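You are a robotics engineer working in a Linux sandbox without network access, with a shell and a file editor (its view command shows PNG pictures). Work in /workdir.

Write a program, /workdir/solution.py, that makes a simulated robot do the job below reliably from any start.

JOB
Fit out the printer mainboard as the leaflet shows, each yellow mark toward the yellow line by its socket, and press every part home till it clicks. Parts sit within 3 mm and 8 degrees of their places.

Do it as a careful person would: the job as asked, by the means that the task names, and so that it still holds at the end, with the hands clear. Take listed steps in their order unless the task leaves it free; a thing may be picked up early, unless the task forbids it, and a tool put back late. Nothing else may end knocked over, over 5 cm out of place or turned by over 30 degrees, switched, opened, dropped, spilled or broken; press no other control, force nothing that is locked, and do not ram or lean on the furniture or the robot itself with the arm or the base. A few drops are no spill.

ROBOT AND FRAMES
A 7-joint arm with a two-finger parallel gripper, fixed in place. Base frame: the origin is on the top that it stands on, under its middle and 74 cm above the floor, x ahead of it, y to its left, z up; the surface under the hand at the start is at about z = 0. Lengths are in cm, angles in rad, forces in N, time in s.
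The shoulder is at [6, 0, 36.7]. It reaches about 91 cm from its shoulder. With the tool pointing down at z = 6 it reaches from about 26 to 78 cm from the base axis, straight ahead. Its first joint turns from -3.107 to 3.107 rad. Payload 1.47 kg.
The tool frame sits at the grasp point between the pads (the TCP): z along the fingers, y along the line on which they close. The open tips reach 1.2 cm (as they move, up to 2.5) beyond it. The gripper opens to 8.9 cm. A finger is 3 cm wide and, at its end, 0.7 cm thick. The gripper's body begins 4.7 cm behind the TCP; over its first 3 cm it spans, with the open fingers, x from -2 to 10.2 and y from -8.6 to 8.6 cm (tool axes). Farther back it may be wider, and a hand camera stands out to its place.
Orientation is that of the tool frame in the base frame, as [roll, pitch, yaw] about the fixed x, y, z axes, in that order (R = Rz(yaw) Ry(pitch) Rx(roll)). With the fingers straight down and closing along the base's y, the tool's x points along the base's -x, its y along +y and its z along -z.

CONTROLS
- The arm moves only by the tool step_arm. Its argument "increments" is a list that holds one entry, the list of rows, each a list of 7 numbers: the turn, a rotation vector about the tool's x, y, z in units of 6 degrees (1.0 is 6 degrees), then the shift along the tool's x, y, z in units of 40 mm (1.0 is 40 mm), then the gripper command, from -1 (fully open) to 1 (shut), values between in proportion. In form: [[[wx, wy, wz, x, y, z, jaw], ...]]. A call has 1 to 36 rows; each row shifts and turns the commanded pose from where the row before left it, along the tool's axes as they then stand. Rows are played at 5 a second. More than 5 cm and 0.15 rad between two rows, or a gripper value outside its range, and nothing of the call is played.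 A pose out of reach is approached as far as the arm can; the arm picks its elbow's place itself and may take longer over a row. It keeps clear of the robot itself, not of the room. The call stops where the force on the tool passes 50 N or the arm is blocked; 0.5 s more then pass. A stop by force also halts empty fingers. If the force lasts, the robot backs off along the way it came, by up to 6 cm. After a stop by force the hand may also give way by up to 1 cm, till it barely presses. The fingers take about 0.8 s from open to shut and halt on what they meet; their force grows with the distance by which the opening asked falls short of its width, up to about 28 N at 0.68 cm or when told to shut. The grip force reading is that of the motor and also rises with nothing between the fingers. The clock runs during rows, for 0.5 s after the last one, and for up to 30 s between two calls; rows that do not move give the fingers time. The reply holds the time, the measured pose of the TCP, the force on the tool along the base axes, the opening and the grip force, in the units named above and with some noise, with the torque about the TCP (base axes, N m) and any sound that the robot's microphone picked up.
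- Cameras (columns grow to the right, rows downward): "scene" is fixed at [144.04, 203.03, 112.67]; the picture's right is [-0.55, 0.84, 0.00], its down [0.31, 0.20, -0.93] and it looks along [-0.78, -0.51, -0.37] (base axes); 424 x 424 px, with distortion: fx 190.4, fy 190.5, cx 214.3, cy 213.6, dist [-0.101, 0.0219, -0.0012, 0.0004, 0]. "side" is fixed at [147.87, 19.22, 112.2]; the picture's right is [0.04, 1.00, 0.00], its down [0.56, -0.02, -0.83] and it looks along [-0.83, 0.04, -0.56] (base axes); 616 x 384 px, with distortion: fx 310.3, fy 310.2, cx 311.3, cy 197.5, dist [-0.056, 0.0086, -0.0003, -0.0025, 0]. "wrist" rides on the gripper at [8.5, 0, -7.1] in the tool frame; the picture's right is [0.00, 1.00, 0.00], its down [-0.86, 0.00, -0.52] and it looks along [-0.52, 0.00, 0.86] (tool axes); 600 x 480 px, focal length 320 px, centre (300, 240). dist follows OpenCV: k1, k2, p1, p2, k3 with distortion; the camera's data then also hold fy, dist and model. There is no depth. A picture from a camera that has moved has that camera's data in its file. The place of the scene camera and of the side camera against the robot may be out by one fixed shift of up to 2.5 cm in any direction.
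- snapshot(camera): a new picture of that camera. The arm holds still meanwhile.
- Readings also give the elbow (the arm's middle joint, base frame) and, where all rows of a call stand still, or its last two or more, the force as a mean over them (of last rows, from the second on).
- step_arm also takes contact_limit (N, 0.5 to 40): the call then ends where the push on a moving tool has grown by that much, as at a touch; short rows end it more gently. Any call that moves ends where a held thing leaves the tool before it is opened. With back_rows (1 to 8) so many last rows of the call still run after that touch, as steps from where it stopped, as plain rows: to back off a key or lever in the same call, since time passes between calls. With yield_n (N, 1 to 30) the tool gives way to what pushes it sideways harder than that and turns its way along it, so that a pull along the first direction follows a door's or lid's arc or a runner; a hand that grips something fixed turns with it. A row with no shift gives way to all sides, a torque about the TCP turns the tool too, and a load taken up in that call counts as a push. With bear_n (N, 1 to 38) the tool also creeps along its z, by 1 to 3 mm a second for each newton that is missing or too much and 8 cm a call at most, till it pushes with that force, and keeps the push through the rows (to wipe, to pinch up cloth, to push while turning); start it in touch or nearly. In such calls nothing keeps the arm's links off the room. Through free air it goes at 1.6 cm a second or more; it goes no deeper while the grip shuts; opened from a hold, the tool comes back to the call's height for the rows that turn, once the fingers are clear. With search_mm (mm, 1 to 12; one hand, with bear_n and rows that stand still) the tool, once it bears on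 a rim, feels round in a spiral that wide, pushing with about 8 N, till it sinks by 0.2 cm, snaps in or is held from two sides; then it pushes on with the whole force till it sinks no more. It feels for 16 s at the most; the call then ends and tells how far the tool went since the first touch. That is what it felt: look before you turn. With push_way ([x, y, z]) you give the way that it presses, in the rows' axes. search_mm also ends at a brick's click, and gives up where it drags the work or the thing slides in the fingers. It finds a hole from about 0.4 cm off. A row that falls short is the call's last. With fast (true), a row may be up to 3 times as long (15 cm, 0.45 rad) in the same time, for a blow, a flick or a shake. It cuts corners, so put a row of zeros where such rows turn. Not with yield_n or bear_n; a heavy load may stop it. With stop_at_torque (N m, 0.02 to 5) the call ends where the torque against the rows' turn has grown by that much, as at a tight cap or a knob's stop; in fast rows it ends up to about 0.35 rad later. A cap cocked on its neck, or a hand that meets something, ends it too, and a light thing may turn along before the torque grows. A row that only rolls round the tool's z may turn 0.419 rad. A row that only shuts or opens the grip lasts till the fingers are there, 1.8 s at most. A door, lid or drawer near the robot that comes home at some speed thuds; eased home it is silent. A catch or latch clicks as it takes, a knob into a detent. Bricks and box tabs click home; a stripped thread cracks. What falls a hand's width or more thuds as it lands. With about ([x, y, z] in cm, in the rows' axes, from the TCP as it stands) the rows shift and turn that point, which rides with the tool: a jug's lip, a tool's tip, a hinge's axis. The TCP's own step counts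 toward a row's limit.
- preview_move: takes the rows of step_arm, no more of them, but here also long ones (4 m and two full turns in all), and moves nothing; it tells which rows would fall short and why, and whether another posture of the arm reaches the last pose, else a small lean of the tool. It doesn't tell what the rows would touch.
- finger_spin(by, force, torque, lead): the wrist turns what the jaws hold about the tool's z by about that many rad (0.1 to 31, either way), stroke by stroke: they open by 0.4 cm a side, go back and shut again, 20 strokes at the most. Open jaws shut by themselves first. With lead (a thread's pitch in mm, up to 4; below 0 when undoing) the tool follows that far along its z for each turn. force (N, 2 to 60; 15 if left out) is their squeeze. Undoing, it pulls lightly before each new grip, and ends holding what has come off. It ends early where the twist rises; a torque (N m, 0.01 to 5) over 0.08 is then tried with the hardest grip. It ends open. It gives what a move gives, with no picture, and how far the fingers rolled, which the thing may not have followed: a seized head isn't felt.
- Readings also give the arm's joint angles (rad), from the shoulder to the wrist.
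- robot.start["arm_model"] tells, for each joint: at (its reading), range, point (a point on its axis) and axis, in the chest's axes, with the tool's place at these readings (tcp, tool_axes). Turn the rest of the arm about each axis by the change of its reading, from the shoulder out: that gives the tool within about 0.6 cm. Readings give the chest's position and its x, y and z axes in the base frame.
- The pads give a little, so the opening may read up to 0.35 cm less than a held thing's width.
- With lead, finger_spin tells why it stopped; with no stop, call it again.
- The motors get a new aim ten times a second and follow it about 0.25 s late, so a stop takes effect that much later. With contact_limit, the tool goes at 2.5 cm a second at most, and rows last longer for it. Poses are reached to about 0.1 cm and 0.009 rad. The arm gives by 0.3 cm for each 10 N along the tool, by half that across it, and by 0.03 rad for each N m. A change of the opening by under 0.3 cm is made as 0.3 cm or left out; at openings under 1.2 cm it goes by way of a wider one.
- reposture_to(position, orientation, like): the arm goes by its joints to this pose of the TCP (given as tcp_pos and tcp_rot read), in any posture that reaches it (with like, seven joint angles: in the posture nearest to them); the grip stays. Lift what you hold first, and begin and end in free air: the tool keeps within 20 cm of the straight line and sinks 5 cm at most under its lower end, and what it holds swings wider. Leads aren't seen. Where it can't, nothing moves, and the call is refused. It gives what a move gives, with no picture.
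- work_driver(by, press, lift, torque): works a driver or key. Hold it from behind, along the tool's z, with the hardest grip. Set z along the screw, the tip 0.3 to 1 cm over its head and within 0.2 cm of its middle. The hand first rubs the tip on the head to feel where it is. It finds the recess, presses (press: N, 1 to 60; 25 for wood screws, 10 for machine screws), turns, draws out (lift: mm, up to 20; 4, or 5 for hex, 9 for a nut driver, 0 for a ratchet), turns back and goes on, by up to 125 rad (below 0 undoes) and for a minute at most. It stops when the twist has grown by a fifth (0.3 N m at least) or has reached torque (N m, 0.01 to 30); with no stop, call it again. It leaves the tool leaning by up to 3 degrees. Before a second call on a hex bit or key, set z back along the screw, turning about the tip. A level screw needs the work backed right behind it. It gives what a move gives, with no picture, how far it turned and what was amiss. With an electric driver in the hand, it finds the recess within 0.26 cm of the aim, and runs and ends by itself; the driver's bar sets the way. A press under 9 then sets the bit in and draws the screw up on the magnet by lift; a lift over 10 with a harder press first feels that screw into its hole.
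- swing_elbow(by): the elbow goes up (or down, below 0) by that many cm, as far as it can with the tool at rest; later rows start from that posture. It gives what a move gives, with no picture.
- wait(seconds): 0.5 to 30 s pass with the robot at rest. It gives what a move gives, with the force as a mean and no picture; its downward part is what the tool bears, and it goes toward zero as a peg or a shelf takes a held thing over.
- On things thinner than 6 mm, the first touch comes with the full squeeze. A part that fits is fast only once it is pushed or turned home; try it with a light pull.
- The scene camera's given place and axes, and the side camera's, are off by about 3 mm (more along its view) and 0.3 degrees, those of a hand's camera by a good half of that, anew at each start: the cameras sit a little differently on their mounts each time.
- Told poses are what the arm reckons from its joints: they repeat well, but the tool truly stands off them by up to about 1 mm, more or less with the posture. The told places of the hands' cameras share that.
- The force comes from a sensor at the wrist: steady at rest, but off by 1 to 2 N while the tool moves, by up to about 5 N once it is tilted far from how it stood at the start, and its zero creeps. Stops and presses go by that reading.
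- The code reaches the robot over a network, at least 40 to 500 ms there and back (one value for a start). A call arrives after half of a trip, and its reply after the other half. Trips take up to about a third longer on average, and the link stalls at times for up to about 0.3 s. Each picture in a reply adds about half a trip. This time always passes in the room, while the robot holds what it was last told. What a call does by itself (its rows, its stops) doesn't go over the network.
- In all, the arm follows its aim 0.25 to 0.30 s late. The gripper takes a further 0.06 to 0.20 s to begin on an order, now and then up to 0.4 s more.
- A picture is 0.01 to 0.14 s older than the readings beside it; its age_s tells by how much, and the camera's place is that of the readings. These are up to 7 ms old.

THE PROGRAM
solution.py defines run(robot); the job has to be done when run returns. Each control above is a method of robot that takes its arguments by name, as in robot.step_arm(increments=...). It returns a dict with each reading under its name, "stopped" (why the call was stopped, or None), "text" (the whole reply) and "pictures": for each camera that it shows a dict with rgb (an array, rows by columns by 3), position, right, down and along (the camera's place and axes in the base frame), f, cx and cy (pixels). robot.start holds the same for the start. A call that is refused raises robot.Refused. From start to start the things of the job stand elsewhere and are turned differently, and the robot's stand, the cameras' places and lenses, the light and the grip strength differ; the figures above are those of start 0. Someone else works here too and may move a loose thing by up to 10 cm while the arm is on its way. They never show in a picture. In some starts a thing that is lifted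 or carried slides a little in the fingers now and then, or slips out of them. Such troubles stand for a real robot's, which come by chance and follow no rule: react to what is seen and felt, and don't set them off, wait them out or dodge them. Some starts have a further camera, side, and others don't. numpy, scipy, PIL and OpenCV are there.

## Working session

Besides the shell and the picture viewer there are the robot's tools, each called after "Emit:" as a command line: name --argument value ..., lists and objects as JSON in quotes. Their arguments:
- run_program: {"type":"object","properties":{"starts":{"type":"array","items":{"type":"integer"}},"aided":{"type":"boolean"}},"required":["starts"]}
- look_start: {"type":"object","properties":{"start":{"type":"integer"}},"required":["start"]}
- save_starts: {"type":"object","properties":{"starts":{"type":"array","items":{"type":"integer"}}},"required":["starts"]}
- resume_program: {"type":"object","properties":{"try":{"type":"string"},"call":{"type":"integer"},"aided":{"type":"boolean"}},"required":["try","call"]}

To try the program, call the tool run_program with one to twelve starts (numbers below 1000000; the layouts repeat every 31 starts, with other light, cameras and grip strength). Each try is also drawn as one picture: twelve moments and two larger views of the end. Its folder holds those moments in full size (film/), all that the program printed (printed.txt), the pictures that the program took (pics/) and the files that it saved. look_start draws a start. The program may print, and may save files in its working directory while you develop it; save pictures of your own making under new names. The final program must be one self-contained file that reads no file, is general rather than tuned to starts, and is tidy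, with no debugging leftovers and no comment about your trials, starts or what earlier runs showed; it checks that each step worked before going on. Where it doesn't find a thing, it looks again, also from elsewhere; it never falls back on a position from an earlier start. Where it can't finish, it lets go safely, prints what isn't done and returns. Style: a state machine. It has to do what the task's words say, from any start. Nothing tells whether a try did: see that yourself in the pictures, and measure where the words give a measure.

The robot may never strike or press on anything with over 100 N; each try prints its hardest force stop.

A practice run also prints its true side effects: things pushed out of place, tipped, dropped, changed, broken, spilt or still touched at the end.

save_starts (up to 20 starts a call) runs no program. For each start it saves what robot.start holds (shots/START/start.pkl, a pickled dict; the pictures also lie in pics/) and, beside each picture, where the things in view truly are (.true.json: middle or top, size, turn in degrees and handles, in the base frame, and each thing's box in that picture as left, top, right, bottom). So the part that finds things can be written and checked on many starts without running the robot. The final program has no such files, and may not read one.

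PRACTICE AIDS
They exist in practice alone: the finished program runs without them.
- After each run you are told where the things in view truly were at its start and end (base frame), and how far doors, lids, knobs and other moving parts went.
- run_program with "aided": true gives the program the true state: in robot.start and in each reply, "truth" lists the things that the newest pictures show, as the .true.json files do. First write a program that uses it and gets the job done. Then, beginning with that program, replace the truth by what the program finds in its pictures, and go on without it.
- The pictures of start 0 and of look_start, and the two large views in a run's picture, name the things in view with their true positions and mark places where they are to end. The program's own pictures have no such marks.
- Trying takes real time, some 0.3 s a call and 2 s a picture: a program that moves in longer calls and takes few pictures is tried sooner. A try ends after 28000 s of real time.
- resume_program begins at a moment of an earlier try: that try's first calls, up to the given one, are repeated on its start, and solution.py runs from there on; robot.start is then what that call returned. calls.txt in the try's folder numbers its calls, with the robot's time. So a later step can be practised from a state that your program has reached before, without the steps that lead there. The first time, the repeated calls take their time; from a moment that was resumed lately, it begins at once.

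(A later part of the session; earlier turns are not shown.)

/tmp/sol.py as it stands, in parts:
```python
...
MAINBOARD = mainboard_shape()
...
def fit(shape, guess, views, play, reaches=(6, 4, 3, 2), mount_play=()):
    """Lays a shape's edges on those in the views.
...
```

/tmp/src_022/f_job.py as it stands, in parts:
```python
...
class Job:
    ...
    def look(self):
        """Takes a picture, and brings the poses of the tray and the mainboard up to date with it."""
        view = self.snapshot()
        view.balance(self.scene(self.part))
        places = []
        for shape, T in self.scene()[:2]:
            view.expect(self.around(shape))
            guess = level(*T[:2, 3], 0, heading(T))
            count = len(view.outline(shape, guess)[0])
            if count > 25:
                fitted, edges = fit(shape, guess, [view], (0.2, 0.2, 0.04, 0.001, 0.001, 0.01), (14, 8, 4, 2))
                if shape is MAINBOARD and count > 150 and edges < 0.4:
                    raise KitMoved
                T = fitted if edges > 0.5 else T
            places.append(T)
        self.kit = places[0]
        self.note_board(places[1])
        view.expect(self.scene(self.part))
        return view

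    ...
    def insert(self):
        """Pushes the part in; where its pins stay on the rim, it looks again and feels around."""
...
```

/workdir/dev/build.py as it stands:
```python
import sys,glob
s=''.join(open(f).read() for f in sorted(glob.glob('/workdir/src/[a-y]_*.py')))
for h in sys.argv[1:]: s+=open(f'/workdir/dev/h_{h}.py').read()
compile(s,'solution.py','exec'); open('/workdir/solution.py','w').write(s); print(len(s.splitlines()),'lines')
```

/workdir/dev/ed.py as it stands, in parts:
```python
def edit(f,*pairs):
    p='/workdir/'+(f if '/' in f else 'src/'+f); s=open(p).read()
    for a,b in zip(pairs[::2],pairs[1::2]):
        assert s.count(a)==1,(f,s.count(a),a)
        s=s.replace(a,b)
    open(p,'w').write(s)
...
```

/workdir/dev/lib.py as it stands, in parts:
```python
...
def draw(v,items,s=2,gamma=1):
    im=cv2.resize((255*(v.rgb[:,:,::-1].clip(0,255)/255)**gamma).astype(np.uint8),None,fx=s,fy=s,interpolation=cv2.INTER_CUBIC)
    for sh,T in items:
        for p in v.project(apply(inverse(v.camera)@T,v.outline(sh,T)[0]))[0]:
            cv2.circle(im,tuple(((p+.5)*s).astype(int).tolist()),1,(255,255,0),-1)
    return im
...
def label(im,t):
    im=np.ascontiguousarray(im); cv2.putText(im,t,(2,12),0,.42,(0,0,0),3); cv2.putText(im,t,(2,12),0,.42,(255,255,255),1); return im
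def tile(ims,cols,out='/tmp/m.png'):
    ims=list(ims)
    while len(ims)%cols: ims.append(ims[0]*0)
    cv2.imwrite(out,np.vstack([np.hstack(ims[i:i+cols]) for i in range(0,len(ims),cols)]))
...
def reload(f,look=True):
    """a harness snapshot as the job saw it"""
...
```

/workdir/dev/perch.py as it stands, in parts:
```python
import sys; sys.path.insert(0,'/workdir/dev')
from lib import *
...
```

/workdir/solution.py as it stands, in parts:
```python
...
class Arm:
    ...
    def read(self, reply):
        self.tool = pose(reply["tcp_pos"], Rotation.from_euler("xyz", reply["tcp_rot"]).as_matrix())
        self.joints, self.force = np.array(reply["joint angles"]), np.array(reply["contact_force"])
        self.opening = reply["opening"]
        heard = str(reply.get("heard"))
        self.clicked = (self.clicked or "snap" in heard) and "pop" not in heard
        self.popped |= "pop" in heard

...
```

```bash
cd /workdir && python3 - <<'E'
import sys
sys.path.insert(0,'/workdir/dev'); from ed import *
edit('f_job.py','''                if shape is MAINBOARD and count > 150 and edges < 0.4:
                    raise KitMoved
''','''                if shape is MAINBOARD and count > 150 and edges < 0.8:
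                    # One of its ends may have come to rest on the tray's corner stops.
                    perched, share = fit(shape, guess, [view], (0.4, 0.4, 0.3, 0.03, 0.03, 0.01), (14, 10, 6, 4, 2))
                    if share > max(edges + 0.1, 0.65) and perched[2, 3] > 0.15:
                        fitted, edges = perched, share
                    if edges < 0.4:
                        raise KitMoved
''')
E
cat src/e_plan.py
```

```text
# ---------------------------------------------------------------- planning a grasp

class Terrain:
    """How high things stand at each spot of the table."""

    CELL, CORNER, SIZE, LOW = 0.1, np.array([-30, -90]), (1900, 1400), 7
    ROBOT_STAND = Shape([box("black", 0, 4, 27, 34, 0, 10), box("black", -10, 17, 8, 8, 0, 120)])

    def __init__(self, scene):
        self.leaflets = [inverse(T @ inverse(LEANING)) for shape, T in scene if shape is LEAFLET]
        blocks = [apply(T, shape.corners) for shape, T in scene if shape is not LEAFLET] + [self.ROBOT_STAND.corners]
        self.fine = np.zeros(self.SIZE, np.float32)
        for corners in sorted(np.vstack(blocks), key=lambda corners: corners[:, 2].max()):
            hull = cv2.convexHull(((corners[:, :2] - self.CORNER) / self.CELL * 16).astype(np.int32))
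            cv2.fillConvexPoly(self.fine, hull, corners[:, 2].max(), shift=4)
        self.fine = cv2.morphologyEx(self.fine, cv2.MORPH_CLOSE, np.ones((3, 3)))
        self.coarse = cv2.dilate(self.fine, np.ones((21, 21)))

    def height(self, points, coarse=False, berth=0.0):
        """The height under points, or the greatest within 1 cm; berth widens the leaflet."""
        x, y = np.moveaxis(np.rint((points[..., :2] - self.CORNER) / self.CELL).astype(int), -1, 0)
        height = (self.coarse if coarse else self.fine)[y.clip(0, self.SIZE[0] - 1), x.clip(0, self.SIZE[1] - 1)]
        for leaflet in self.leaflets:
            along, behind, _ = np.moveaxis(apply(leaflet, points), -1, 0)
            slope = (behind + coarse + berth) * LEANING[2, 1] / LEANING[1, 1]
            height = np.maximum(height, slope.clip(0, 27) * (np.abs(along) < LEAFLET.high[0] + coarse + berth))
        return height

    def clearance(self, points, coarse=False, berth=0.0):
        """The least height of a set of points over what lies under them."""
        return (points[..., 2] - self.height(points, coarse, berth)).min(-1)

    def gap(self, points):
        """The least height of a part's points over the low things, on which alone it can rest."""
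        height = self.height(points)
        return (points[..., 2] - height * (height < self.LOW)).min(-1)


# A finger's outside: across it, out from its pad and back from its tip. Then the hand behind it.
FINGER = np.vstack([grid(np.linspace(-1.5, 1.5, 9), (0, 0.37, 0.75), [0]),
                    grid((-1.5, 1.5), (0, 0.45, 0.9), (-0.35, -0.7, -1.1)),
                    grid((-1.5, 1.5), (0, 0.6, 1.15), (-1.6, -2.2, -3)),
                    grid(np.linspace(-1, 1, 5), [1.15], [-1.6])])
KNUCKLE = np.vstack([grid((-1, 1), [1], [-4]), grid((-1, 1), [3], [-5.5])])
HAND = np.vstack([grid(np.arange(-2, 10.1, 2), np.arange(-4, 4.1, 2), [-4.7]),
                  grid((-2, 0, 2), (-7, -6, 6, 7), [-4.7]),
                  grid((-4, 4), (-4, -2, 0, 2, 4), (-7.7, -10, -12, -15))])


def both_fingers(points, openings):
    """Points of a finger for both sides in the tool frame, at one opening or several."""
    openings = np.asarray(openings, float)
    shift = np.stack([0 * openings, openings / 2, fingertip(openings)], -1)
    points = points + shift[..., None, :]
    return np.concatenate([points, points * (1, -1, 1)], -2)


# The tool's attitudes in a part's frame: closing along one of its axes, leaning about that axis.
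ATTITUDES = np.array([
    (pose(turn=closing) @ pose(turn=(np.pi, 0, 0)) @ pose(turn=(0, lean, 0)))[:3, :3]
    for closing in [(0, 0, yaw) for yaw in circle(4)] + [(side * np.pi / 2, 0, 0) for side in SIDES]
    for lean in circle(48)])


@lru_cache(None)
def holds(kind, attitude):
    """The ways to hold a part in one attitude: TCP positions along the tool's axes, widths, costs."""
    R = ATTITUDES[attitude]
    points, normals, _, areas = kind.shape.surface
    (x, y, z), facing = (points @ R).T, normals @ R[:, 1]
    areas = areas * (points[:, 2] > -0.01)
    middle = np.multiply(kind.crown, (1, 1, 0.5)) @ R[:, 0]
    tips = np.arange(z.min() + 0.2, z.max() + 0.3, 0.06)[:, None]
    found = []
    for aside in np.arange(-2, 2.1, 0.2):
        off = np.abs(x - middle - aside)
        between, touched = (off < 1.6) & (z < tips + 0.06), (off < 1.4) & (z < tips - 0.08)
        faces = [np.where(between, side * y, -9).max(1, keepdims=True) for side in SIDES]
        area = np.min([(touched & (side * facing > 0.985) & (side * y > face - 0.07)) @ areas
                       for side, face in zip(SIDES, faces)], 0)
        width = (faces[0] + faces[1]).clip(0, 7)
        cost = 0.6 / np.sqrt(area + 1e-6) + 0.15 * abs(aside) + 0.05 * (tips.max() - tips[:, 0])
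        found.append(np.column_stack([middle + aside + 0 * tips, (faces[0] - faces[1]) / 2,
                                      tips - fingertip(width), width, cost])[area > 0.1])
    found = np.vstack(found)
    return found[:, :3], found[:, 3], found[:, 4]


def tilted(kind, angles, most):
    """A part's attitudes when it is tilted by those degrees, about its x axis by most at the most."""
    turns = {(0, angle, 0) for angle in angles}
    if kind.turns <= 2:
        turns |= {turn for a in angles for turn in ((0, -a, 0), (min(a, most), 0, 0), (-min(a, most), 0, 0))}
    return [pose(turn=np.radians(turn)) for turn in sorted(turns)]


@dataclass
class Goal:
    """A pose to bring a part to, in the kit's frame."""
    place: np.ndarray
    what: str               # "socket", "foam" or "flat"
    cost: float = 0.0


@dataclass
class Move:
    """One grasp that takes a part to a goal."""
    goal: Goal
    spin: np.ndarray        # which of its like-looking turns the part is taken to have
    grasp: np.ndarray       # the tool in the part's frame
    width: float
    gaps: tuple             # how much wider the fingers open to take it and to let it go
    fall: float             # how far over the goal it has to be let go
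    cost: float
    rough: bool = False     # whether the part may turn as the fingers shut
    retried: bool = False


class Planner:
    """Finds a grasp that the arm reaches, and that has room, both at a part and at its goal."""

    LEAST_ROOM = {"socket": 0.2, "foam": -0.2, "flat": -0.5}

    def __init__(self, kinematics, terrain, kit, shunned):
        self.kinematics, self.terrain, self.kit, self.shunned = kinematics, terrain, kit, shunned
        self.strains, self.ratings = {}, {}

    def strain(self, tool):
        """How awkward a tool pose, and the way down to it, is for the arm; inf if out of reach."""
        key = (*tool[:3, 3].round(0), *tool[:3, :3].round(2).flat)
        if key not in self.strains:
            self.strains[key] = np.inf
            low = self.kinematics.posture(tool)
            high = None if low is None else self.kinematics.posture(raised(tool, 8))
            if (high is not None and np.abs(high - low).max() < 1
                    and self.terrain.clearance(self.kinematics.underside(low), berth=2) > 1):
                self.strains[key] = 0.02 * low[6] ** 2 + 0.05 * low[4] ** 2 + 0.3 * low[2] ** 2
        return self.strains[key] + sum(1.0 for other in self.shunned if distance(tool, other) < 2
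                                       and np.abs(tool[:3, :3] - other[:3, :3]).max() < 0.1)

    def room(self, frame, positions, openings):
        """The hand's clearance for several holds of a part; frame has the tool's axes."""
        fingers = apply(frame, positions[:, None] + both_fingers(FINGER, openings))
        bulk = np.concatenate([positions[:, None] + both_fingers(KNUCKLE, openings), positions[:, None] + HAND], 1)
        return np.minimum(self.terrain.clearance(fingers), self.terrain.clearance(apply(frame, bulk), True) - 0.6)

    def rate(self, kind, place, attitude, least):
        """For each hold of a part at a place: its cost, the fingers' gap and the hand's clearance."""
        key = kind, place.tobytes(), attitude, least
        if key not in self.ratings:
            frame = self.kit @ place @ pose(turn=ATTITUDES[attitude])
            positions, widths, _ = holds(kind, attitude)
            self.ratings[key] = None
            narrow = self.room(frame, positions, widths + 0.7)
            if (narrow > least).any():
                # The fingers are also tried shut too far, so that they pinch nothing else.
                shut, wide = (self.room(frame, positions, widths + gap) for gap in (-0.4, 1.6))
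                room = np.minimum(shut, narrow)
                strain = self.strain(frame @ pose(positions[narrow > least].mean(0)))
                costs = np.where(room > least, strain + 0.3 * (wide <= least) + (0.2 - room).clip(0), np.inf)
                if np.isfinite(costs).any():
                    self.ratings[key] = costs, np.where(wide > least, 1.0, 0.6), room
        return self.ratings[key]

    def plan(self, kind, place, goals):
        """The cheapest move of a part from its place on the kit to one of the goals, or None."""
        options, best = [], None
        for spin, goal in product([level(0, 0, 0, yaw) for yaw in circle(kind.turns)], goals):
            rises = np.array([T[2, :3] @ ATTITUDES for T in (place @ spin, goal.place)])
            leans = np.arccos(-rises[..., 2].clip(-1, 1))
            costs = goal.cost + (leans ** 2 + 0.3 * leans + rises[..., 1] ** 2).sum(0)
            suits = ((leans < 1.35) & (rises[..., 0] > -0.8) & (np.abs(rises[..., 1]) < 0.7)).all(0)
            suits &= (leans[1] < 0.42) | (goal.what != "socket")
            suits[48:] &= kind.turns <= 2
            options += [(costs[attitude], spin, goal, attitude) for attitude in np.flatnonzero(suits)]
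        for cost, spin, goal, attitude in sorted(options, key=lambda option: option[0]):
            if best and cost + 0.5 > best.cost:
                break
            take = self.rate(kind, place @ spin, attitude, 0.04)
            put = take and self.rate(kind, goal.place, attitude, self.LEAST_ROOM[goal.what])
            if not put:
                continue
            positions, widths, costs = holds(kind, attitude)
            falls = (0.05 - put[2]).clip(0)
            costs = costs + cost + take[0] + put[0] + falls
            k = costs.argmin()
            if costs[k] < (best.cost if best else np.inf):
                grasp = pose(turn=ATTITUDES[attitude]) @ pose(positions[k])
                best = Move(goal, spin, grasp, widths[k], (take[1][k], put[1][k]), falls[k], costs[k])
        return best

    def flat_goals(self, shape, place, attitudes):
        """Poses on the clearest spots of the wood, or where the part lies, if that is clear."""
        spots = np.vstack([place[:3, 3], grid(np.arange(-28.0, 29), np.arange(-7.0, 7), [0])])
        radii = np.arange(0, 5.1, 0.25)
        rings = np.array([[(r * np.cos(a), r * np.sin(a), 0) for a in circle(24)] for r in radii])
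        heights = self.terrain.height(apply(self.kit, spots[:, None, None] + rings))
        even = (np.abs(heights - heights[:, :1]) < 0.15).all(2)
        clear = radii[even.cumprod(1).sum(1) - 1]
        goals, chosen = [], []
        for k in np.argsort(-clear, kind="stable"):
            if clear[k] < shape.radius or len(chosen) == 3:
                break
            if all(np.linalg.norm(spots[k] - other) > 6 for other in chosen):
                chosen.append(spots[k])
                floor = WOOD_TOP if heights[k, 0, 0] > 0.7 else 0.0
                for yaw, attitude in product(circle(12), attitudes):
                    T = level(*spots[k, :2], 0, yaw) @ attitude @ pose(-shape.centre)
                    T = raised(T, floor - apply(T, shape.surface[0])[:, 2].min())
                    goals.append(Goal(T, "flat", 0.1 * (5 - clear[k]) + 0.005 * distance(T, place) + 2 * tilt(T)))
        return goals

    def rescue(self, part):
        """Takes a part out of a tight spot, gripping it any way round, as if it were a box."""
        moves = []
        for yaw in circle(24)[:6]:
            frame = level(*part.place[:3, 3], yaw)
            inside = inverse(frame) @ part.place
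            points = apply(inside, part.kind.shape.surface[0])
            low, high = points.min(0), points.max(0)
            inside = pose(-np.r_[(low + high)[:2] / 2, low[2]]) @ inside
            length, width, height = high - low
            lump = replace(part.kind, shape=Shape([box("mixed", 0, 0, length, width, 0, height)]),
                           crown=(0, 0, height), turns=1)
            place = part.place @ inverse(inside)
            move = self.plan(lump, place, self.flat_goals(lump.shape, place, [np.eye(4)]))
            if move:
                goal = Goal(move.goal.place @ inside, "flat")
                moves.append(replace(move, goal=goal, grasp=inverse(inside) @ move.grasp, rough=True))
        return min(moves, key=lambda move: move.cost, default=None)

    def next_move(self, part):
        """Straight to the socket if it can be done; else stands the part up, or lays it out for that."""
        kind, place = part.kind, part.place
        standing = self.flat_goals(kind.shape, place, tilted(kind, kind.rights, 22)) or [
            Goal(foam @ level(0, 0, 0, yaw), "foam") for foam in part.foams for yaw in circle(2)]
        move = self.plan(kind, place, [Goal(part.socket, "socket")]) or self.plan(kind, place, standing)
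        if move:
            return move
        lying = self.flat_goals(kind.shape, place, tilted(kind, kind.lies, 180))
        for _ in range(12):
            move = self.plan(kind, place, lying)
            if not move or self.plan(kind, move.goal.place, standing):
                break
            lying = [goal for goal in lying if goal is not move.goal]
        return move or self.rescue(part)
```

```bash
cd /workdir && cat src/a_head.py src/d_arm.py
```

```text
"""Fits out the printer mainboard: each part is found, gripped, set into its socket and pressed home.

Lengths are in cm, angles in rad, forces in N. A pose is a 4 x 4 matrix. The kit's frame lies on
the table under the middle of the mainboard's bay, x along the tray and y toward the driver sockets.
A part's frame lies in the face that rests on its socket, turned as the kit's once it is fitted.
"""
from dataclasses import dataclass, field, replace
from functools import cached_property, lru_cache
from itertools import product

import cv2
import numpy as np
from scipy.spatial.transform import Rotation

UP = np.array([0.0, 0.0, 1.0])
SIDES = (1, -1)


# ---------------------------------------------------------------- geometry

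def pose(position=(0, 0, 0), turn=(0, 0, 0)):
    """A pose from a position and a rotation vector or matrix."""
    T = np.eye(4)
    T[:3, :3] = turn if np.ndim(turn) == 2 else Rotation.from_rotvec(np.array(turn)).as_matrix()
    T[:3, 3] = position
    return T


def level(x, y, z, yaw=0.0):
    return pose((x, y, z), (0, 0, yaw))


def inverse(T):
    return pose(-T[:3, :3].T @ T[:3, 3], T[:3, :3].T)


def apply(T, points):
    return np.asarray(points) @ T[:3, :3].T + T[:3, 3]


def raised(T, height):
    return pose(T[:3, 3] + height * UP, T[:3, :3])


def twist(T):
    """A pose's position and rotation vector, as six numbers."""
    return np.r_[T[:3, 3], Rotation.from_matrix(T[:3, :3]).as_rotvec()]


def heading(T):
    return np.arctan2(T[1, 0], T[0, 0])


def tilt(T):
    """The angle between a frame's z axis and the upright."""
    return np.arccos(np.clip(T[2, 2], -1, 1))


def distance(A, B):
    return np.linalg.norm(A[:3, 3] - B[:3, 3])


def unit(v):
    return v / np.maximum(np.linalg.norm(v, axis=-1, keepdims=True), 1e-9)


def wrap(angle):
    return (angle + np.pi) % (2 * np.pi) - np.pi


def circle(count):
    return np.arange(count) * 2 * np.pi / count


def grid(*ticks):
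    return np.stack(np.meshgrid(*ticks, indexing="ij"), -1).reshape(-1, len(ticks))


def cells(count):
    """The middles of about that many equal cells between -1 and 1."""
    count = max(1, round(count))
    return (np.arange(count) + 0.5) / count * 2 - 1


# ---------------------------------------------------------------- the arm

class Blocked(Exception):
    """The arm did not get to where it was sent."""


class NoWay(Blocked):
    """The robot refused a move."""


class Slipped(Exception):
    """The held part has left the fingers."""


class KitMoved(Exception):
    """The kit is no longer where it was last seen."""


def pointing_down(position, yaw):
    """The tool pointing straight down, with its x axis, the camera's side, at that yaw."""
    return level(*position, yaw) @ pose(turn=(np.pi, 0, 0))


class Kinematics:
    """The arm's chain of joints."""

    SPARE = np.array([0.1, 0.1, 0.1, 0.04, 0.1, 0.1, 0.12])

    def __init__(self, start):
        model = start["arm_model"]
        chest = pose(start["chest position"], np.transpose(start["chest axes"]))
        self.zero, self.limits = np.array(model["at"]), np.array(model["range"])
        self.pivots, self.axes = apply(chest, model["point"]), unit(model["axis"] @ chest[:3, :3].T)
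        self.tool = chest @ pose(model["tcp"], Rotation.from_matrix(np.transpose(model["tool_axes"])).as_matrix())
        self.shoulder = self.pivots[1]
        self.limits[1, 0] = -0.7            # keeps the elbow from leaning back to the robot's mast

    def azimuth(self, point):
        return np.arctan2(point[1] - self.shoulder[1], point[0] - self.shoulder[0])

    def inward(self, point):
        return unit((self.shoulder - point) * (1, 1, 0))

    def forward(self, joints):
        """The tool's pose, and the joints' pivots and axes."""
        T, pivots, axes = np.eye(4), [], []
        turns = Rotation.from_rotvec(self.axes * (joints - self.zero)[:, None]).as_matrix()
        for pivot, axis, R in zip(self.pivots, self.axes, turns):
            pivots.append(apply(T, pivot))
            axes.append(T[:3, :3] @ axis)
            T = T @ pose(pivot - R @ pivot, R)
        return T @ self.tool, np.array(pivots), np.array(axes)

    def posture(self, target, near=None):
        """Joint angles, elbow up or near those given, that reach a pose with room to spare; else None."""
        bearing = self.azimuth(apply(target, (0, 0, -20)))
        roll = wrap(bearing - np.arctan2(target[0, 1], -target[1, 1]))
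        joints = np.array([bearing, 0, 0, 2.0, 0, 1.14, roll] if near is None else near)
        ease = np.array([1, 1, 0.3, 1, 1, 1, 1])
        for _ in range(40):
            tool, pivots, axes = self.forward(joints)
            error = np.r_[(target[:3, 3] - tool[:3, 3]) / 30, twist(target @ inverse(tool))[3:]]
            slopes = np.vstack([np.cross(axes, tool[:3, 3] - pivots).T / 30, axes.T])
            if np.linalg.norm(error) < 1e-3:
                joints[6] = wrap(joints[6])
                roomy = ((self.limits[:, 0] + self.SPARE < joints) & (joints < self.limits[:, 1] - self.SPARE)).all()
                return joints if roomy and np.linalg.svd(slopes)[1][-1] > 0.07 else None
            slopes *= ease
            step = ease * (slopes.T @ np.linalg.solve(slopes @ slopes.T + 2e-3 * np.eye(6), error))
            joints += step / max(1, np.abs(step).max() / 0.3)
        return None

    def underside(self, joints):
        """Points under and beside the forearm and the wrist."""
        tool, pivots, _ = self.forward(joints)
        spine = np.vstack([np.linspace(pivots[3], pivots[5], 6), pivots[6] - np.outer((0, 6, 12), tool[:3, 2])])
        ring = [(4.5 * np.cos(a), 4.5 * np.sin(a), -4) for a in circle(8)] + [(0, 0, -6)]
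        return (spine[:, None] + ring).reshape(-1, 3)


class Arm:
    """Moves the robot and keeps its readings. aim is the commanded pose, tool the measured one."""

    def __init__(self, robot):
        self.robot, self.kinematics = robot, Kinematics(robot.start)
        self.jaw, self.held_width = -1.0, None
        self.clicked = self.popped = False      # whether a part was heard going home, or coming out
        self.read(robot.start)
        self.aim = self.tool

    def read(self, reply):
        self.tool = pose(reply["tcp_pos"], Rotation.from_euler("xyz", reply["tcp_rot"]).as_matrix())
        self.joints, self.force = np.array(reply["joint angles"]), np.array(reply["contact_force"])
        self.opening = reply["opening"]
        heard = str(reply.get("heard"))
        self.clicked = (self.clicked or "snap" in heard) and "pop" not in heard
        self.popped |= "pop" in heard

    def call(self, control, target, pressing=False, **arguments):
        """Runs a control that leads to target; tells whether it ran to its end."""
        try:
            reply = control(**arguments)
        except self.robot.Refused as refusal:
            raise NoWay(str(refusal)) from refusal
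        self.read(reply)
        lag = twist(inverse(target) @ self.tool)
        if reply["stopped"] or any("out of reach" in name for name in reply):
            self.aim = self.tool
        elif pressing:
            self.aim = target
        else:
            share = 1 if np.linalg.norm(lag[:3]) > 0.25 else 0.3
            self.aim = target @ pose(share * lag[:3], share * lag[3:])
        if self.held_width and (self.opening < 0.6 * self.held_width or "left" in str(reply["stopped"])):
            self.held_width = None
            raise Slipped
        return not reply["stopped"] and (pressing or np.linalg.norm(lag[:3]) < 0.6)

    def glide(self, *targets, stride=3.0, **options):
        """Goes through poses on straight lines, stride cm a row; tells whether it got there."""
        rows, reached = [], [self.aim]
        for target in targets:
            start = reached[-1]
            shift, turn = np.split(twist(inverse(start) @ target), 2)
            count = int(max(np.linalg.norm(shift) / stride, np.linalg.norm(turn) / 0.14)) + 1
            for share in np.arange(1, count + 1) / count:
                reached.append(start @ pose(share * shift, share * turn))
                step = twist(inverse(reached[-2]) @ reached[-1])
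                rows.append([*(step[3:] / np.radians(6)).tolist(), *(step[:3] / 4).tolist(), self.jaw])
        if len(rows) > 36:
            return (self.call(self.robot.step_arm, reached[36], increments=[rows[:36]], **options)
                    and self.glide(*reached[37:], stride=stride, **options))
        return self.call(self.robot.step_arm, reached[-1], increments=[rows], **options)

    def go(self, *targets, **options):
        if not self.glide(*targets, **options):
            raise Blocked("a move fell short")

    def swing(self, target, joints, halvings=2):
        """Goes to a pose by the joints. Where the robot finds no way, it goes in stages, or row by row."""
        angles = Rotation.from_matrix(target[:3, :3]).as_euler("xyz")
        try:
            if not self.call(self.robot.reposture_to, target, position=target[:3, 3].tolist(),
                             orientation=angles.tolist(), like=joints.tolist()):
                raise Blocked("a swing fell short")
        except NoWay:
            stages = np.linspace(self.joints, joints, 5)
            poses = [self.kinematics.forward(stage)[0] for stage in stages]
            if halvings:
                self.swing(poses[2], stages[2], halvings - 1)
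                self.swing(target, joints, halvings - 1)
            else:
                self.go(*poses[1:-1], target)

    def settle(self):
        self.call(self.robot.wait, self.aim, pressing=True, seconds=0.5)

    def set_opening(self, opening, wait=True):
        self.jaw, self.held_width = float(np.clip(1 - opening / 4.44, -1, 1)), None
        if wait:
            self.call(self.robot.step_arm, self.aim, pressing=True, increments=[[[0.0] * 6 + [self.jaw]]])

    def pinch(self, width):
        """Shuts the fingers on a thing of about that width; tells whether they have met one."""
        # The tips of wide fingers come forward as they shut, so these first feel for the thing.
        for opening in (width - 1, 0) if width > 3.2 else (0,):
            self.set_opening(opening)
            if self.opening < opening + 0.3:
                return False
        return True
```

```bash
cd /workdir && cp -r src /tmp/src_023 && python3 dev/build.py log && python3 -c "import ast;ast.parse(open('solution.py').read())" && awk 'length>120' src/*.py | wc -l && df -h /workdir | tail -1
```

```text
1786 lines
0
/dev/vda        252G   15G   67G  18% /
```

Emit:
run_program --starts '[169,206,207,208,209,210,212,216]'

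```text
start 169: the program ran to its end; ended at 638 s after 463 calls; force stops 0; side effects: none; picture: runs/023_start169/film.png
truly, at the start (base frame, cm): stepper driver middle [30.0, -37.5, 2.9], turned -180.0 degrees; stepper driver middle [24.2, -37.5, 2.9], turned -180.0 degrees; stepper driver middle [18.4, -37.5, 2.9], turned -90.0 degrees; stepper driver middle [24.2, -30.5, 2.9], turned 90.0 degrees; stepper driver middle [18.4, -30.5, 2.9], turned -180.0 degrees; plug-in relay middle [67.8, -37.5, 3.0], turned -180.0 degrees; red fuse middle [67.8, -23.5, 2.8], turned -180.0 degrees; blue fuse middle [67.8, -30.5, 2.8], turned -90.0 degrees; purple processor module middle [62.0, -34.4, 2.7], turned -90.0 degrees; teal radio module middle [30.0, -30.5, 2.6], turned -180.0 degrees; green terminal plug middle [73.6, -37.5, 3.0], turned -180.0 degrees; green terminal plug middle [73.6, -30.5, 3.0], turned -90.0 degrees; green terminal plug middle [73.6, -23.4, 3.0], turned -180.0 degrees; screen module middle [27.0, -23.5, 2.6], turned -180.0 degrees; menu wheel middle [29.0, -18.4, 0.8], turned 46.0 degrees; printer mainboard middle [46.0, -29.0, 2.8], turned -180.0 degrees
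truly, at the end (base frame, cm): stepper driver middle [40.1, -33.6, 3.9], turned 180.0 degrees; stepper driver middle [45.7, -33.6, 3.9], turned 180.0 degrees; stepper driver middle [37.3, -33.6, 3.9], turned 180.0 degrees; stepper driver middle [42.9, -33.6, 3.9], turned 180.0 degrees; stepper driver middle [48.5, -33.6, 3.9], turned -180.0 degrees; plug-in relay middle [51.9, -33.4, 3.9], turned -180.0 degrees; red fuse middle [51.9, -29.0, 3.7], turned -180.0 degrees; blue fuse middle [51.9, -24.6, 3.7], turned -180.0 degrees; purple processor module middle [45.9, -29.0, 3.7], turned 180.0 degrees; teal radio module middle [38.7, -29.0, 3.6], turned -180.0 degrees; green terminal plug middle [55.5, -29.0, 3.9], turned -180.0 degrees; green terminal plug middle [55.5, -24.6, 3.9], turned 180.0 degrees; green terminal plug middle [55.5, -33.4, 3.9], turned 180.0 degrees; screen module middle [45.3, -24.4, 3.6], turned 180.0 degrees; menu wheel middle [38.3, -24.6, 4.0], turned -43.0 degrees; printer mainboard middle [46.1, -29.0, 2.8], turned 180.0 degrees
truly, parts that move: brown mailer front wall turns from 90 (shut) to 0 (open) degrees: 0 at the start, 0 to 0 on the way, 0 at the end
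All parts are pressed home.

start 206: the program ran to its end; ended at 712 s after 453 calls; force stops 0; side effects: none; picture: runs/023_start206/film.png
truly, at the start (base frame, cm): plug-in relay middle [67.8, -27.5, 3.0], turned -180.0 degrees; red fuse middle [67.8, -13.5, 2.8], turned -180.0 degrees; blue fuse middle [67.8, -20.5, 2.8], turned -90.0 degrees; purple processor module middle [62.0, -24.4, 2.7], turned -90.0 degrees; green terminal plug middle [73.6, -27.5, 3.0], turned -180.0 degrees; green terminal plug middle [73.6, -20.5, 3.0], turned -90.0 degrees; green terminal plug middle [73.6, -13.4, 3.0], turned -180.0 degrees; screen module middle [27.0, -13.5, 2.6], turned -180.0 degrees; printer mainboard middle [46.0, -19.0, 2.8], turned -180.0 degrees; mainboard kit board middle [46.0, -20.5, 1.3], turned -180.0 degrees; mainboard leaflet middle [45.6, -45.1, 13.3], turned -175.0 degrees
truly, at the end (base frame, cm): stepper driver middle [45.7, -23.6, 3.9], turned 180.0 degrees; stepper driver middle [37.3, -23.6, 3.9], turned -180.0 degrees; stepper driver middle [48.5, -23.6, 3.9], turned -180.0 degrees; stepper driver middle [42.9, -23.6, 3.9], turned -180.0 degrees; stepper driver middle [40.1, -23.6, 3.9], turned -180.0 degrees; plug-in relay middle [51.9, -23.4, 3.9], turned -180.0 degrees; red fuse middle [51.9, -19.0, 3.7], turned 180.0 degrees; blue fuse middle [51.9, -14.6, 3.7], turned 180.0 degrees; purple processor module middle [45.9, -19.0, 3.7], turned -180.0 degrees; teal radio module middle [38.7, -19.0, 3.6], turned -180.0 degrees; green terminal plug middle [55.5, -19.0, 3.9], turned -180.0 degrees; green terminal plug middle [55.5, -14.6, 3.9], turned 180.0 degrees; green terminal plug middle [55.5, -23.4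, 3.9], turned -180.0 degrees; screen module middle [45.3, -14.4, 3.6], turned -180.0 degrees; menu wheel middle [38.3, -14.6, 4.0], turned -170.0 degrees; printer mainboard middle [46.1, -19.0, 2.8], turned -180.0 degrees
truly, parts that move: brown mailer front wall turns from 90 (shut) to 0 (open) degrees: 0 at the start, 0 to 0 on the way, 0 at the end; brown mailer left inner wall turns from 90 (shut) to 0 (open) degrees: 0 at the start, 0 to 0 on the way, 0 at the end
All parts are pressed home.

start 207: the program ran to its end; ended at 717 s after 449 calls; force stops 0; side effects: none; picture: runs/023_start207/film.png
truly, at the start (base frame, cm): stepper driver middle [25.0, -37.5, 2.9], turned -180.0 degrees; stepper driver middle [19.2, -37.5, 2.9], turned -180.0 degrees; stepper driver middle [13.4, -37.5, 2.9], turned -90.0 degrees; stepper driver middle [19.2, -30.5, 2.9], turned 90.0 degrees; stepper driver middle [13.4, -30.5, 2.9], turned -180.0 degrees; plug-in relay middle [62.8, -37.5, 3.0], turned -180.0 degrees; red fuse middle [62.8, -23.5, 2.8], turned -180.0 degrees; blue fuse middle [62.8, -30.5, 2.8], turned -90.0 degrees; purple processor module middle [57.0, -34.4, 2.7], turned -90.0 degrees; teal radio module middle [25.0, -30.5, 2.6], turned -180.0 degrees; green terminal plug middle [68.6, -37.5, 3.0], turned -180.0 degrees; green terminal plug middle [68.6, -30.5, 3.0], turned -90.0 degrees; green terminal plug middle [68.6, -23.4, 3.0], turned -180.0 degrees; screen module middle [22.0, -23.5, 2.6], turned -180.0 degrees; menu wheel middle [19.1, -17.0, 0.8], turned 84.0 degrees; mainboard leaflet middle [42.8, -52.9, 13.3], turned 179.0 degrees
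truly, at the end (base frame, cm): stepper driver middle [40.6, -33.6, 3.9], turned -180.0 degrees; stepper driver middle [43.4, -33.6, 3.9], turned 180.0 degrees; stepper driver middle [37.8, -33.6, 3.9], turned 180.0 degrees; stepper driver middle [35.0, -33.6, 3.9], turned 180.0 degrees; stepper driver middle [32.2, -33.6, 3.9], turned 180.0 degrees; plug-in relay middle [46.8, -33.4, 3.9], turned 180.0 degrees; red fuse middle [46.8, -29.0, 3.7], turned 180.0 degrees; blue fuse middle [46.8, -24.6, 3.7], turned 180.0 degrees; purple processor module middle [40.9, -29.0, 3.7], turned 180.0 degrees; teal radio module middle [33.6, -29.0, 3.6], turned 180.0 degrees; green terminal plug middle [50.4, -29.0, 3.9], turned 180.0 degrees; green terminal plug middle [50.4, -24.6, 3.9], turned 180.0 degrees; green terminal plug middle [50.4, -33.4, 4.0], turned -180.0 degrees; screen module middle [40.2, -24.4, 3.6], turned 180.0 degrees; menu wheel middle [33.2, -24.6, 4.0], turned -21.0 degrees; printer mainboard middle [41.0, -29.0, 2.8], turned 180.0 degrees
All parts are pressed home.

start 208: the program ran to its end; ended at 749 s after 446 calls; force stops 0; side effects: none; picture: runs/023_start208/film.png
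truly, at the start (base frame, cm): plug-in relay middle [57.8, -37.5, 3.0], turned -180.0 degrees; red fuse middle [57.8, -23.5, 2.8], turned -180.0 degrees; blue fuse middle [57.8, -30.5, 2.8], turned -90.0 degrees; purple processor module middle [52.0, -34.4, 2.7], turned -90.0 degrees; green terminal plug middle [63.6, -37.5, 3.0], turned -180.0 degrees; green terminal plug middle [63.6, -30.5, 3.0], turned -90.0 degrees; green terminal plug middle [63.6, -23.4, 3.0], turned -180.0 degrees; screen module middle [17.0, -23.5, 2.6], turned -180.0 degrees; printer mainboard middle [36.0, -29.0, 2.8], turned -180.0 degrees; mainboard kit board middle [36.0, -30.5, 1.3], turned -180.0 degrees
truly, at the end (base frame, cm): stepper driver middle [35.6, -33.6, 3.9], turned -180.0 degrees; stepper driver middle [38.4, -33.6, 3.9], turned 180.0 degrees; stepper driver middle [32.8, -33.6, 3.9], turned 180.0 degrees; stepper driver middle [27.2, -33.6, 3.9], turned -180.0 degrees; stepper driver middle [30.0, -33.6, 3.9], turned 180.0 degrees; plug-in relay middle [41.8, -33.5, 3.9], turned -180.0 degrees; red fuse middle [41.8, -29.1, 3.7], turned 180.0 degrees; blue fuse middle [41.9, -24.6, 3.7], turned 180.0 degrees; purple processor module middle [35.9, -29.0, 3.7], turned 180.0 degrees; teal radio module middle [28.6, -29.0, 3.6], turned 180.0 degrees; green terminal plug middle [45.4, -29.0, 3.9], turned 180.0 degrees; green terminal plug middle [45.4, -33.5, 3.9], turned -180.0 degrees; screen module middle [35.3, -24.4, 3.6], turned 180.0 degrees; menu wheel middle [28.3, -24.6, 4.0], turned 84.0 degrees; printer mainboard middle [36.0, -29.0, 2.8], turned 180.0 degrees; mainboard kit board middle [36.0, -30.5, 1.3], turned -180.0 degrees
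truly, parts that move: brown mailer front wall turns from 90 (shut) to 0 (open) degrees: 0 at the start, 0 to 0 on the way, 0 at the end
All parts are pressed home.

start 209: the program ran to its end; ended at 653 s after 478 calls; force stops 0; side effects: none; picture: runs/023_start209/film.png
truly, at the start (base frame, cm): stepper driver middle [30.0, -32.5, 2.9], turned -180.0 degrees; stepper driver middle [24.2, -32.5, 2.9], turned -180.0 degrees; stepper driver middle [18.4, -32.5, 2.9], turned -90.0 degrees; stepper driver middle [24.2, -25.5, 2.9], turned 90.0 degrees; stepper driver middle [18.4, -25.5, 2.9], turned -180.0 degrees; plug-in relay middle [67.8, -32.5, 3.0], turned -180.0 degrees; red fuse middle [67.8, -18.5, 2.8], turned -180.0 degrees; blue fuse middle [67.8, -25.5, 2.8], turned -90.0 degrees; purple processor module middle [62.0, -29.4, 2.7], turned -90.0 degrees; teal radio module middle [30.0, -25.5, 2.6], turned -180.0 degrees; green terminal plug middle [73.6, -32.5, 3.0], turned -180.0 degrees; green terminal plug middle [73.6, -25.5, 3.0], turned -90.0 degrees; green terminal plug middle [73.6, -18.4, 3.0], turned -180.0 degrees; screen module middle [27.0, -18.5, 2.6], turned -180.0 degrees; menu wheel middle [18.7, -21.2, 2.2], turned -110.0 degrees; mainboard leaflet middle [43.4, -49.4, 13.3], turned -179.0 degrees
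truly, at the end (base frame, cm): stepper driver middle [40.1, -28.6, 3.9], turned -180.0 degrees; stepper driver middle [42.9, -28.6, 3.9], turned -180.0 degrees; stepper driver middle [37.3, -28.6, 3.9], turned -180.0 degrees; stepper driver middle [48.5, -28.6, 3.9], turned -180.0 degrees; stepper driver middle [45.7, -28.6, 3.9], turned -180.0 degrees; plug-in relay middle [51.9, -28.4, 3.9], turned 180.0 degrees; red fuse middle [51.9, -24.0, 3.7], turned 180.0 degrees; blue fuse middle [51.9, -19.6, 3.7], turned 180.0 degrees; purple processor module middle [45.9, -24.0, 3.7], turned 180.0 degrees; teal radio module middle [38.7, -24.0, 3.6], turned 180.0 degrees; green terminal plug middle [55.5, -28.4, 3.9], turned -180.0 degrees; green terminal plug middle [55.5, -19.6, 3.9], turned -180.0 degrees; green terminal plug middle [55.5, -24.0, 3.9], turned 180.0 degrees; screen module middle [45.3, -19.4, 3.6], turned -180.0 degrees; menu wheel middle [38.3, -19.6, 4.0], turned 142.0 degrees; printer mainboard middle [46.1, -24.0, 2.8], turned -180.0 degrees
All parts are pressed home.

start 210: the program ran to its end; ended at 675 s after 493 calls; force stops 0; side effects: none; picture: runs/023_start210/film.png
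truly, at the start (base frame, cm): plug-in relay middle [22.5, 22.2, 3.0], turned 90.0 degrees; red fuse middle [36.5, 22.2, 2.8], turned 90.0 degrees; blue fuse middle [29.5, 22.2, 2.8], turned 180.0 degrees; purple processor module middle [25.5, 28.0, 2.7], turned 180.0 degrees; green terminal plug middle [22.5, 16.4, 3.0], turned 90.0 degrees; green terminal plug middle [29.5, 16.4, 3.0], turned 180.0 degrees; green terminal plug middle [36.5, 16.4, 3.0], turned 90.0 degrees; menu wheel middle [45.3, 61.2, 0.8], turned 33.0 degrees; printer mainboard middle [31.0, 44.0, 2.8], turned 90.0 degrees; mainboard kit board middle [29.5, 44.0, 1.3], turned 90.0 degrees; mainboard leaflet middle [6.6, 45.5, 13.3], turned 88.0 degrees
truly, at the end (base frame, cm): stepper driver middle [26.4, 41.7, 3.9], turned 89.0 degrees; stepper driver middle [26.4, 44.5, 3.9], turned 90.0 degrees; stepper driver middle [26.4, 47.3, 3.9], turned 90.0 degrees; stepper driver middle [26.4, 50.1, 3.9], turned 90.0 degrees; stepper driver middle [26.4, 52.9, 3.9], turned 90.0 degrees; plug-in relay middle [26.6, 38.3, 3.9], turned 90.0 degrees; red fuse middle [31.0, 38.3, 3.7], turned 90.0 degrees; blue fuse middle [35.4, 38.3, 3.7], turned 90.0 degrees; purple processor module middle [31.0, 44.2, 3.7], turned 90.0 degrees; teal radio module middle [31.0, 51.5, 3.6], turned 90.0 degrees; green terminal plug middle [26.6, 34.7, 3.9], turned 90.0 degrees; green terminal plug middle [31.0, 34.7, 3.9], turned 90.0 degrees; green terminal plug middle [35.4, 34.6, 3.9], turned 90.0 degrees; screen module middle [35.6, 44.9, 3.6], turned 90.0 degrees; menu wheel middle [35.4, 51.9, 4.0], turned 61.0 degrees; printer mainboard middle [31.0, 44.1, 2.8], turned 90.0 degrees
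truly, parts that move: brown mailer right inner wall turns from 90 (shut) to 0 (open) degrees: 0 at the start, 0 to 0 on the way, 0 at the end; brown mailer right outer wall turns from 90 (shut) to 0 (open) degrees: -0 at the start, -0 to -0 on the way, -0 at the end; brown mailer right front ear turns from 90 (shut) to 0 (open) degrees: -0 at the start, -0 to -0 on the way, -0 at the end; brown mailer front wall turns from 90 (shut) to 0 (open) degrees: 0 at the start, 0 to 0 on the way, 0 at the end; brown mailer left outer wall turns from 90 (shut) to 0 (open) degrees: -0 at the start, -0 to -0 on the way, -0 at the end; brown mailer left front ear turns from 90 (shut) to 0 (open) degrees: -0 at the start, -0 to -0 on the way, -0 at the end; brown mailer left inner wall turns from 90 (shut) to 0 (open) degrees: 0 at the start, 0 to 0 on the way, 0 at the end
All parts are pressed home.

start 212: the program ran to its end; ended at 1013 s after 632 calls; force stops 0; side effects: none; picture: runs/023_start212/film.png
truly, at the start (base frame, cm): stepper driver middle [30.0, -37.5, 2.9], turned -180.0 degrees; stepper driver middle [24.2, -37.5, 2.9], turned -180.0 degrees; stepper driver middle [18.4, -37.5, 2.9], turned -90.0 degrees; stepper driver middle [24.2, -30.5, 2.9], turned 90.0 degrees; stepper driver middle [18.4, -30.5, 2.9], turned -180.0 degrees; plug-in relay middle [67.8, -37.5, 3.0], turned -180.0 degrees; red fuse middle [67.8, -23.5, 2.8], turned -180.0 degrees; blue fuse middle [67.8, -30.5, 2.8], turned -90.0 degrees; purple processor module middle [62.0, -34.4, 2.7], turned -90.0 degrees; teal radio module middle [30.0, -30.5, 2.6], turned -180.0 degrees; green terminal plug middle [73.6, -37.5, 3.0], turned -180.0 degrees; green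 terminal plug middle [73.6, -30.5, 3.0], turned -90.0 degrees; green terminal plug middle [73.6, -23.4, 3.0], turned -180.0 degrees; screen module middle [27.0, -23.5, 2.6], turned -180.0 degrees; menu wheel middle [28.6, -14.7, 0.8], turned -49.0 degrees; mainboard leaflet middle [49.2, -54.6, 13.3], turned 175.0 degrees
truly, at the end (base frame, cm): stepper driver middle [45.8, -34.0, 3.9], turned -179.0 degrees; stepper driver middle [48.6, -33.9, 3.9], turned -179.0 degrees; stepper driver middle [43.0, -34.0, 3.9], turned -179.0 degrees; stepper driver middle [37.4, -34.1, 3.9], turned -179.0 degrees; stepper driver middle [40.2, -34.0, 3.9], turned -179.0 degrees; plug-in relay middle [52.0, -33.7, 3.9], turned -179.0 degrees; red fuse middle [51.9, -29.3, 3.7], turned -179.0 degrees; blue fuse middle [51.9, -24.9, 3.7], turned -179.0 degrees; purple processor module middle [46.0, -29.4, 3.7], turned -179.0 degrees; teal radio module middle [38.8, -29.5, 3.6], turned -179.0 degrees; green terminal plug middle [55.5, -29.3, 4.0], turned -179.0 degrees; green terminal plug middle [55.5, -24.8, 3.9], turned -179.0 degrees; green terminal plug middle [55.6, -33.7, 3.9], turned -179.0 degrees; screen module middle [45.3, -24.8, 3.6], turned -179.0 degrees; menu wheel middle [38.3, -25.1, 4.0], turned -74.0 degrees; printer mainboard middle [46.1, -29.4, 2.8], turned -179.0 degrees
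All parts are pressed home.

start 216: the program ran to its end; ended at 746 s after 471 calls; force stops 0; side effects: none; picture: runs/023_start216/film.png
truly, at the start (base frame, cm): stepper driver middle [25.0, -37.5, 2.9], turned 180.0 degrees; stepper driver middle [19.2, -37.5, 2.9], turned 180.0 degrees; stepper driver middle [13.4, -37.5, 2.9], turned -90.0 degrees; stepper driver middle [19.2, -30.5, 2.9], turned 90.0 degrees; stepper driver middle [13.4, -30.5, 2.9], turned 180.0 degrees; plug-in relay middle [62.8, -37.5, 3.0], turned 180.0 degrees; red fuse middle [62.8, -23.5, 2.8], turned 180.0 degrees; blue fuse middle [62.8, -30.5, 2.8], turned -90.0 degrees; purple processor module middle [57.0, -34.5, 2.7], turned -90.0 degrees; teal radio module middle [25.0, -30.5, 2.6], turned -180.0 degrees; green terminal plug middle [68.6, -37.5, 3.0], turned 180.0 degrees; green terminal plug middle [68.6, -30.5, 3.0], turned -90.0 degrees; green terminal plug middle [68.6, -23.5, 3.0], turned 180.0 degrees; screen module middle [22.0, -23.5, 2.6], turned 180.0 degrees; menu wheel middle [9.0, -27.4, 0.8], turned -23.0 degrees; mainboard leaflet middle [41.4, -52.9, 13.3], turned -180.0 degrees
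truly, at the end (base frame, cm): stepper driver middle [43.4, -33.6, 3.9], turned 180.0 degrees; stepper driver middle [40.6, -33.6, 3.9], turned 180.0 degrees; stepper driver middle [37.8, -33.6, 3.9], turned 180.0 degrees; stepper driver middle [32.2, -33.6, 3.9], turned -180.0 degrees; stepper driver middle [35.0, -33.6, 3.9], turned 180.0 degrees; plug-in relay middle [46.8, -33.5, 3.9], turned -180.0 degrees; red fuse middle [46.8, -29.0, 3.7], turned 180.0 degrees; blue fuse middle [46.8, -24.7, 3.7], turned -180.0 degrees; purple processor module middle [40.9, -29.0, 3.7], turned 180.0 degrees; teal radio module middle [33.6, -29.0, 3.6], turned 180.0 degrees; green terminal plug middle [50.4, -29.1, 4.0], turned -180.0 degrees; green terminal plug middle [50.4, -24.6, 3.9], turned 180.0 degrees; green terminal plug middle [50.4, -33.4, 3.9], turned -180.0 degrees; screen module middle [40.2, -24.4, 3.6], turned 180.0 degrees; menu wheel middle [33.2, -24.6, 4.0], turned 152.0 degrees; printer mainboard middle [41.0, -29.0, 2.8], turned 180.0 degrees
truly, parts that move: brown mailer front wall turns from 90 (shut) to 0 (open) degrees: 0 at the start, 0 to 0 on the way, 0 at the end
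All parts are pressed home.
```

```bash
cd /workdir && python3 dev/sum.py runs/023_* | cut -c1-420; cat > /tmp/v.py <<'E'
import sys; sys.path.insert(0,'/workdir/dev')
from lib import *
ims=[]
for r in ('208','212'):
  for f in sorted(glob.glob(f'runs/023_start{r}/s*_review.pkl')):
    v=reload(f); ims.append(label(draw(v,[],s=1),f[5:]))
tile(ims,2)
E
OMP_NUM_THREADS=1 python3 /tmp/v.py
```

```text
169 t638 F26 All parts are pressed  3: h-.21 * |4: h-.36 * |10: L *
206 t712 F27 All parts are pressed  10: L *
207 t717 F25 All parts are pressed  10: L *
208 t749 F25 All parts are pressed  10: L *
209 t653 F29 All parts are pressed  10: L -.51 press *
210 t675 F27 All parts are pressed  10: L L *
212 t1012 F27 All parts are pressed  2: h0.12 * |3: Slipped L>flat L h-.18 * |5: h0.18 * |6: Slipped L * |10: L>flat L>flat L *
216 t746 F26 All parts are pressed  10: L -.45 press *
```

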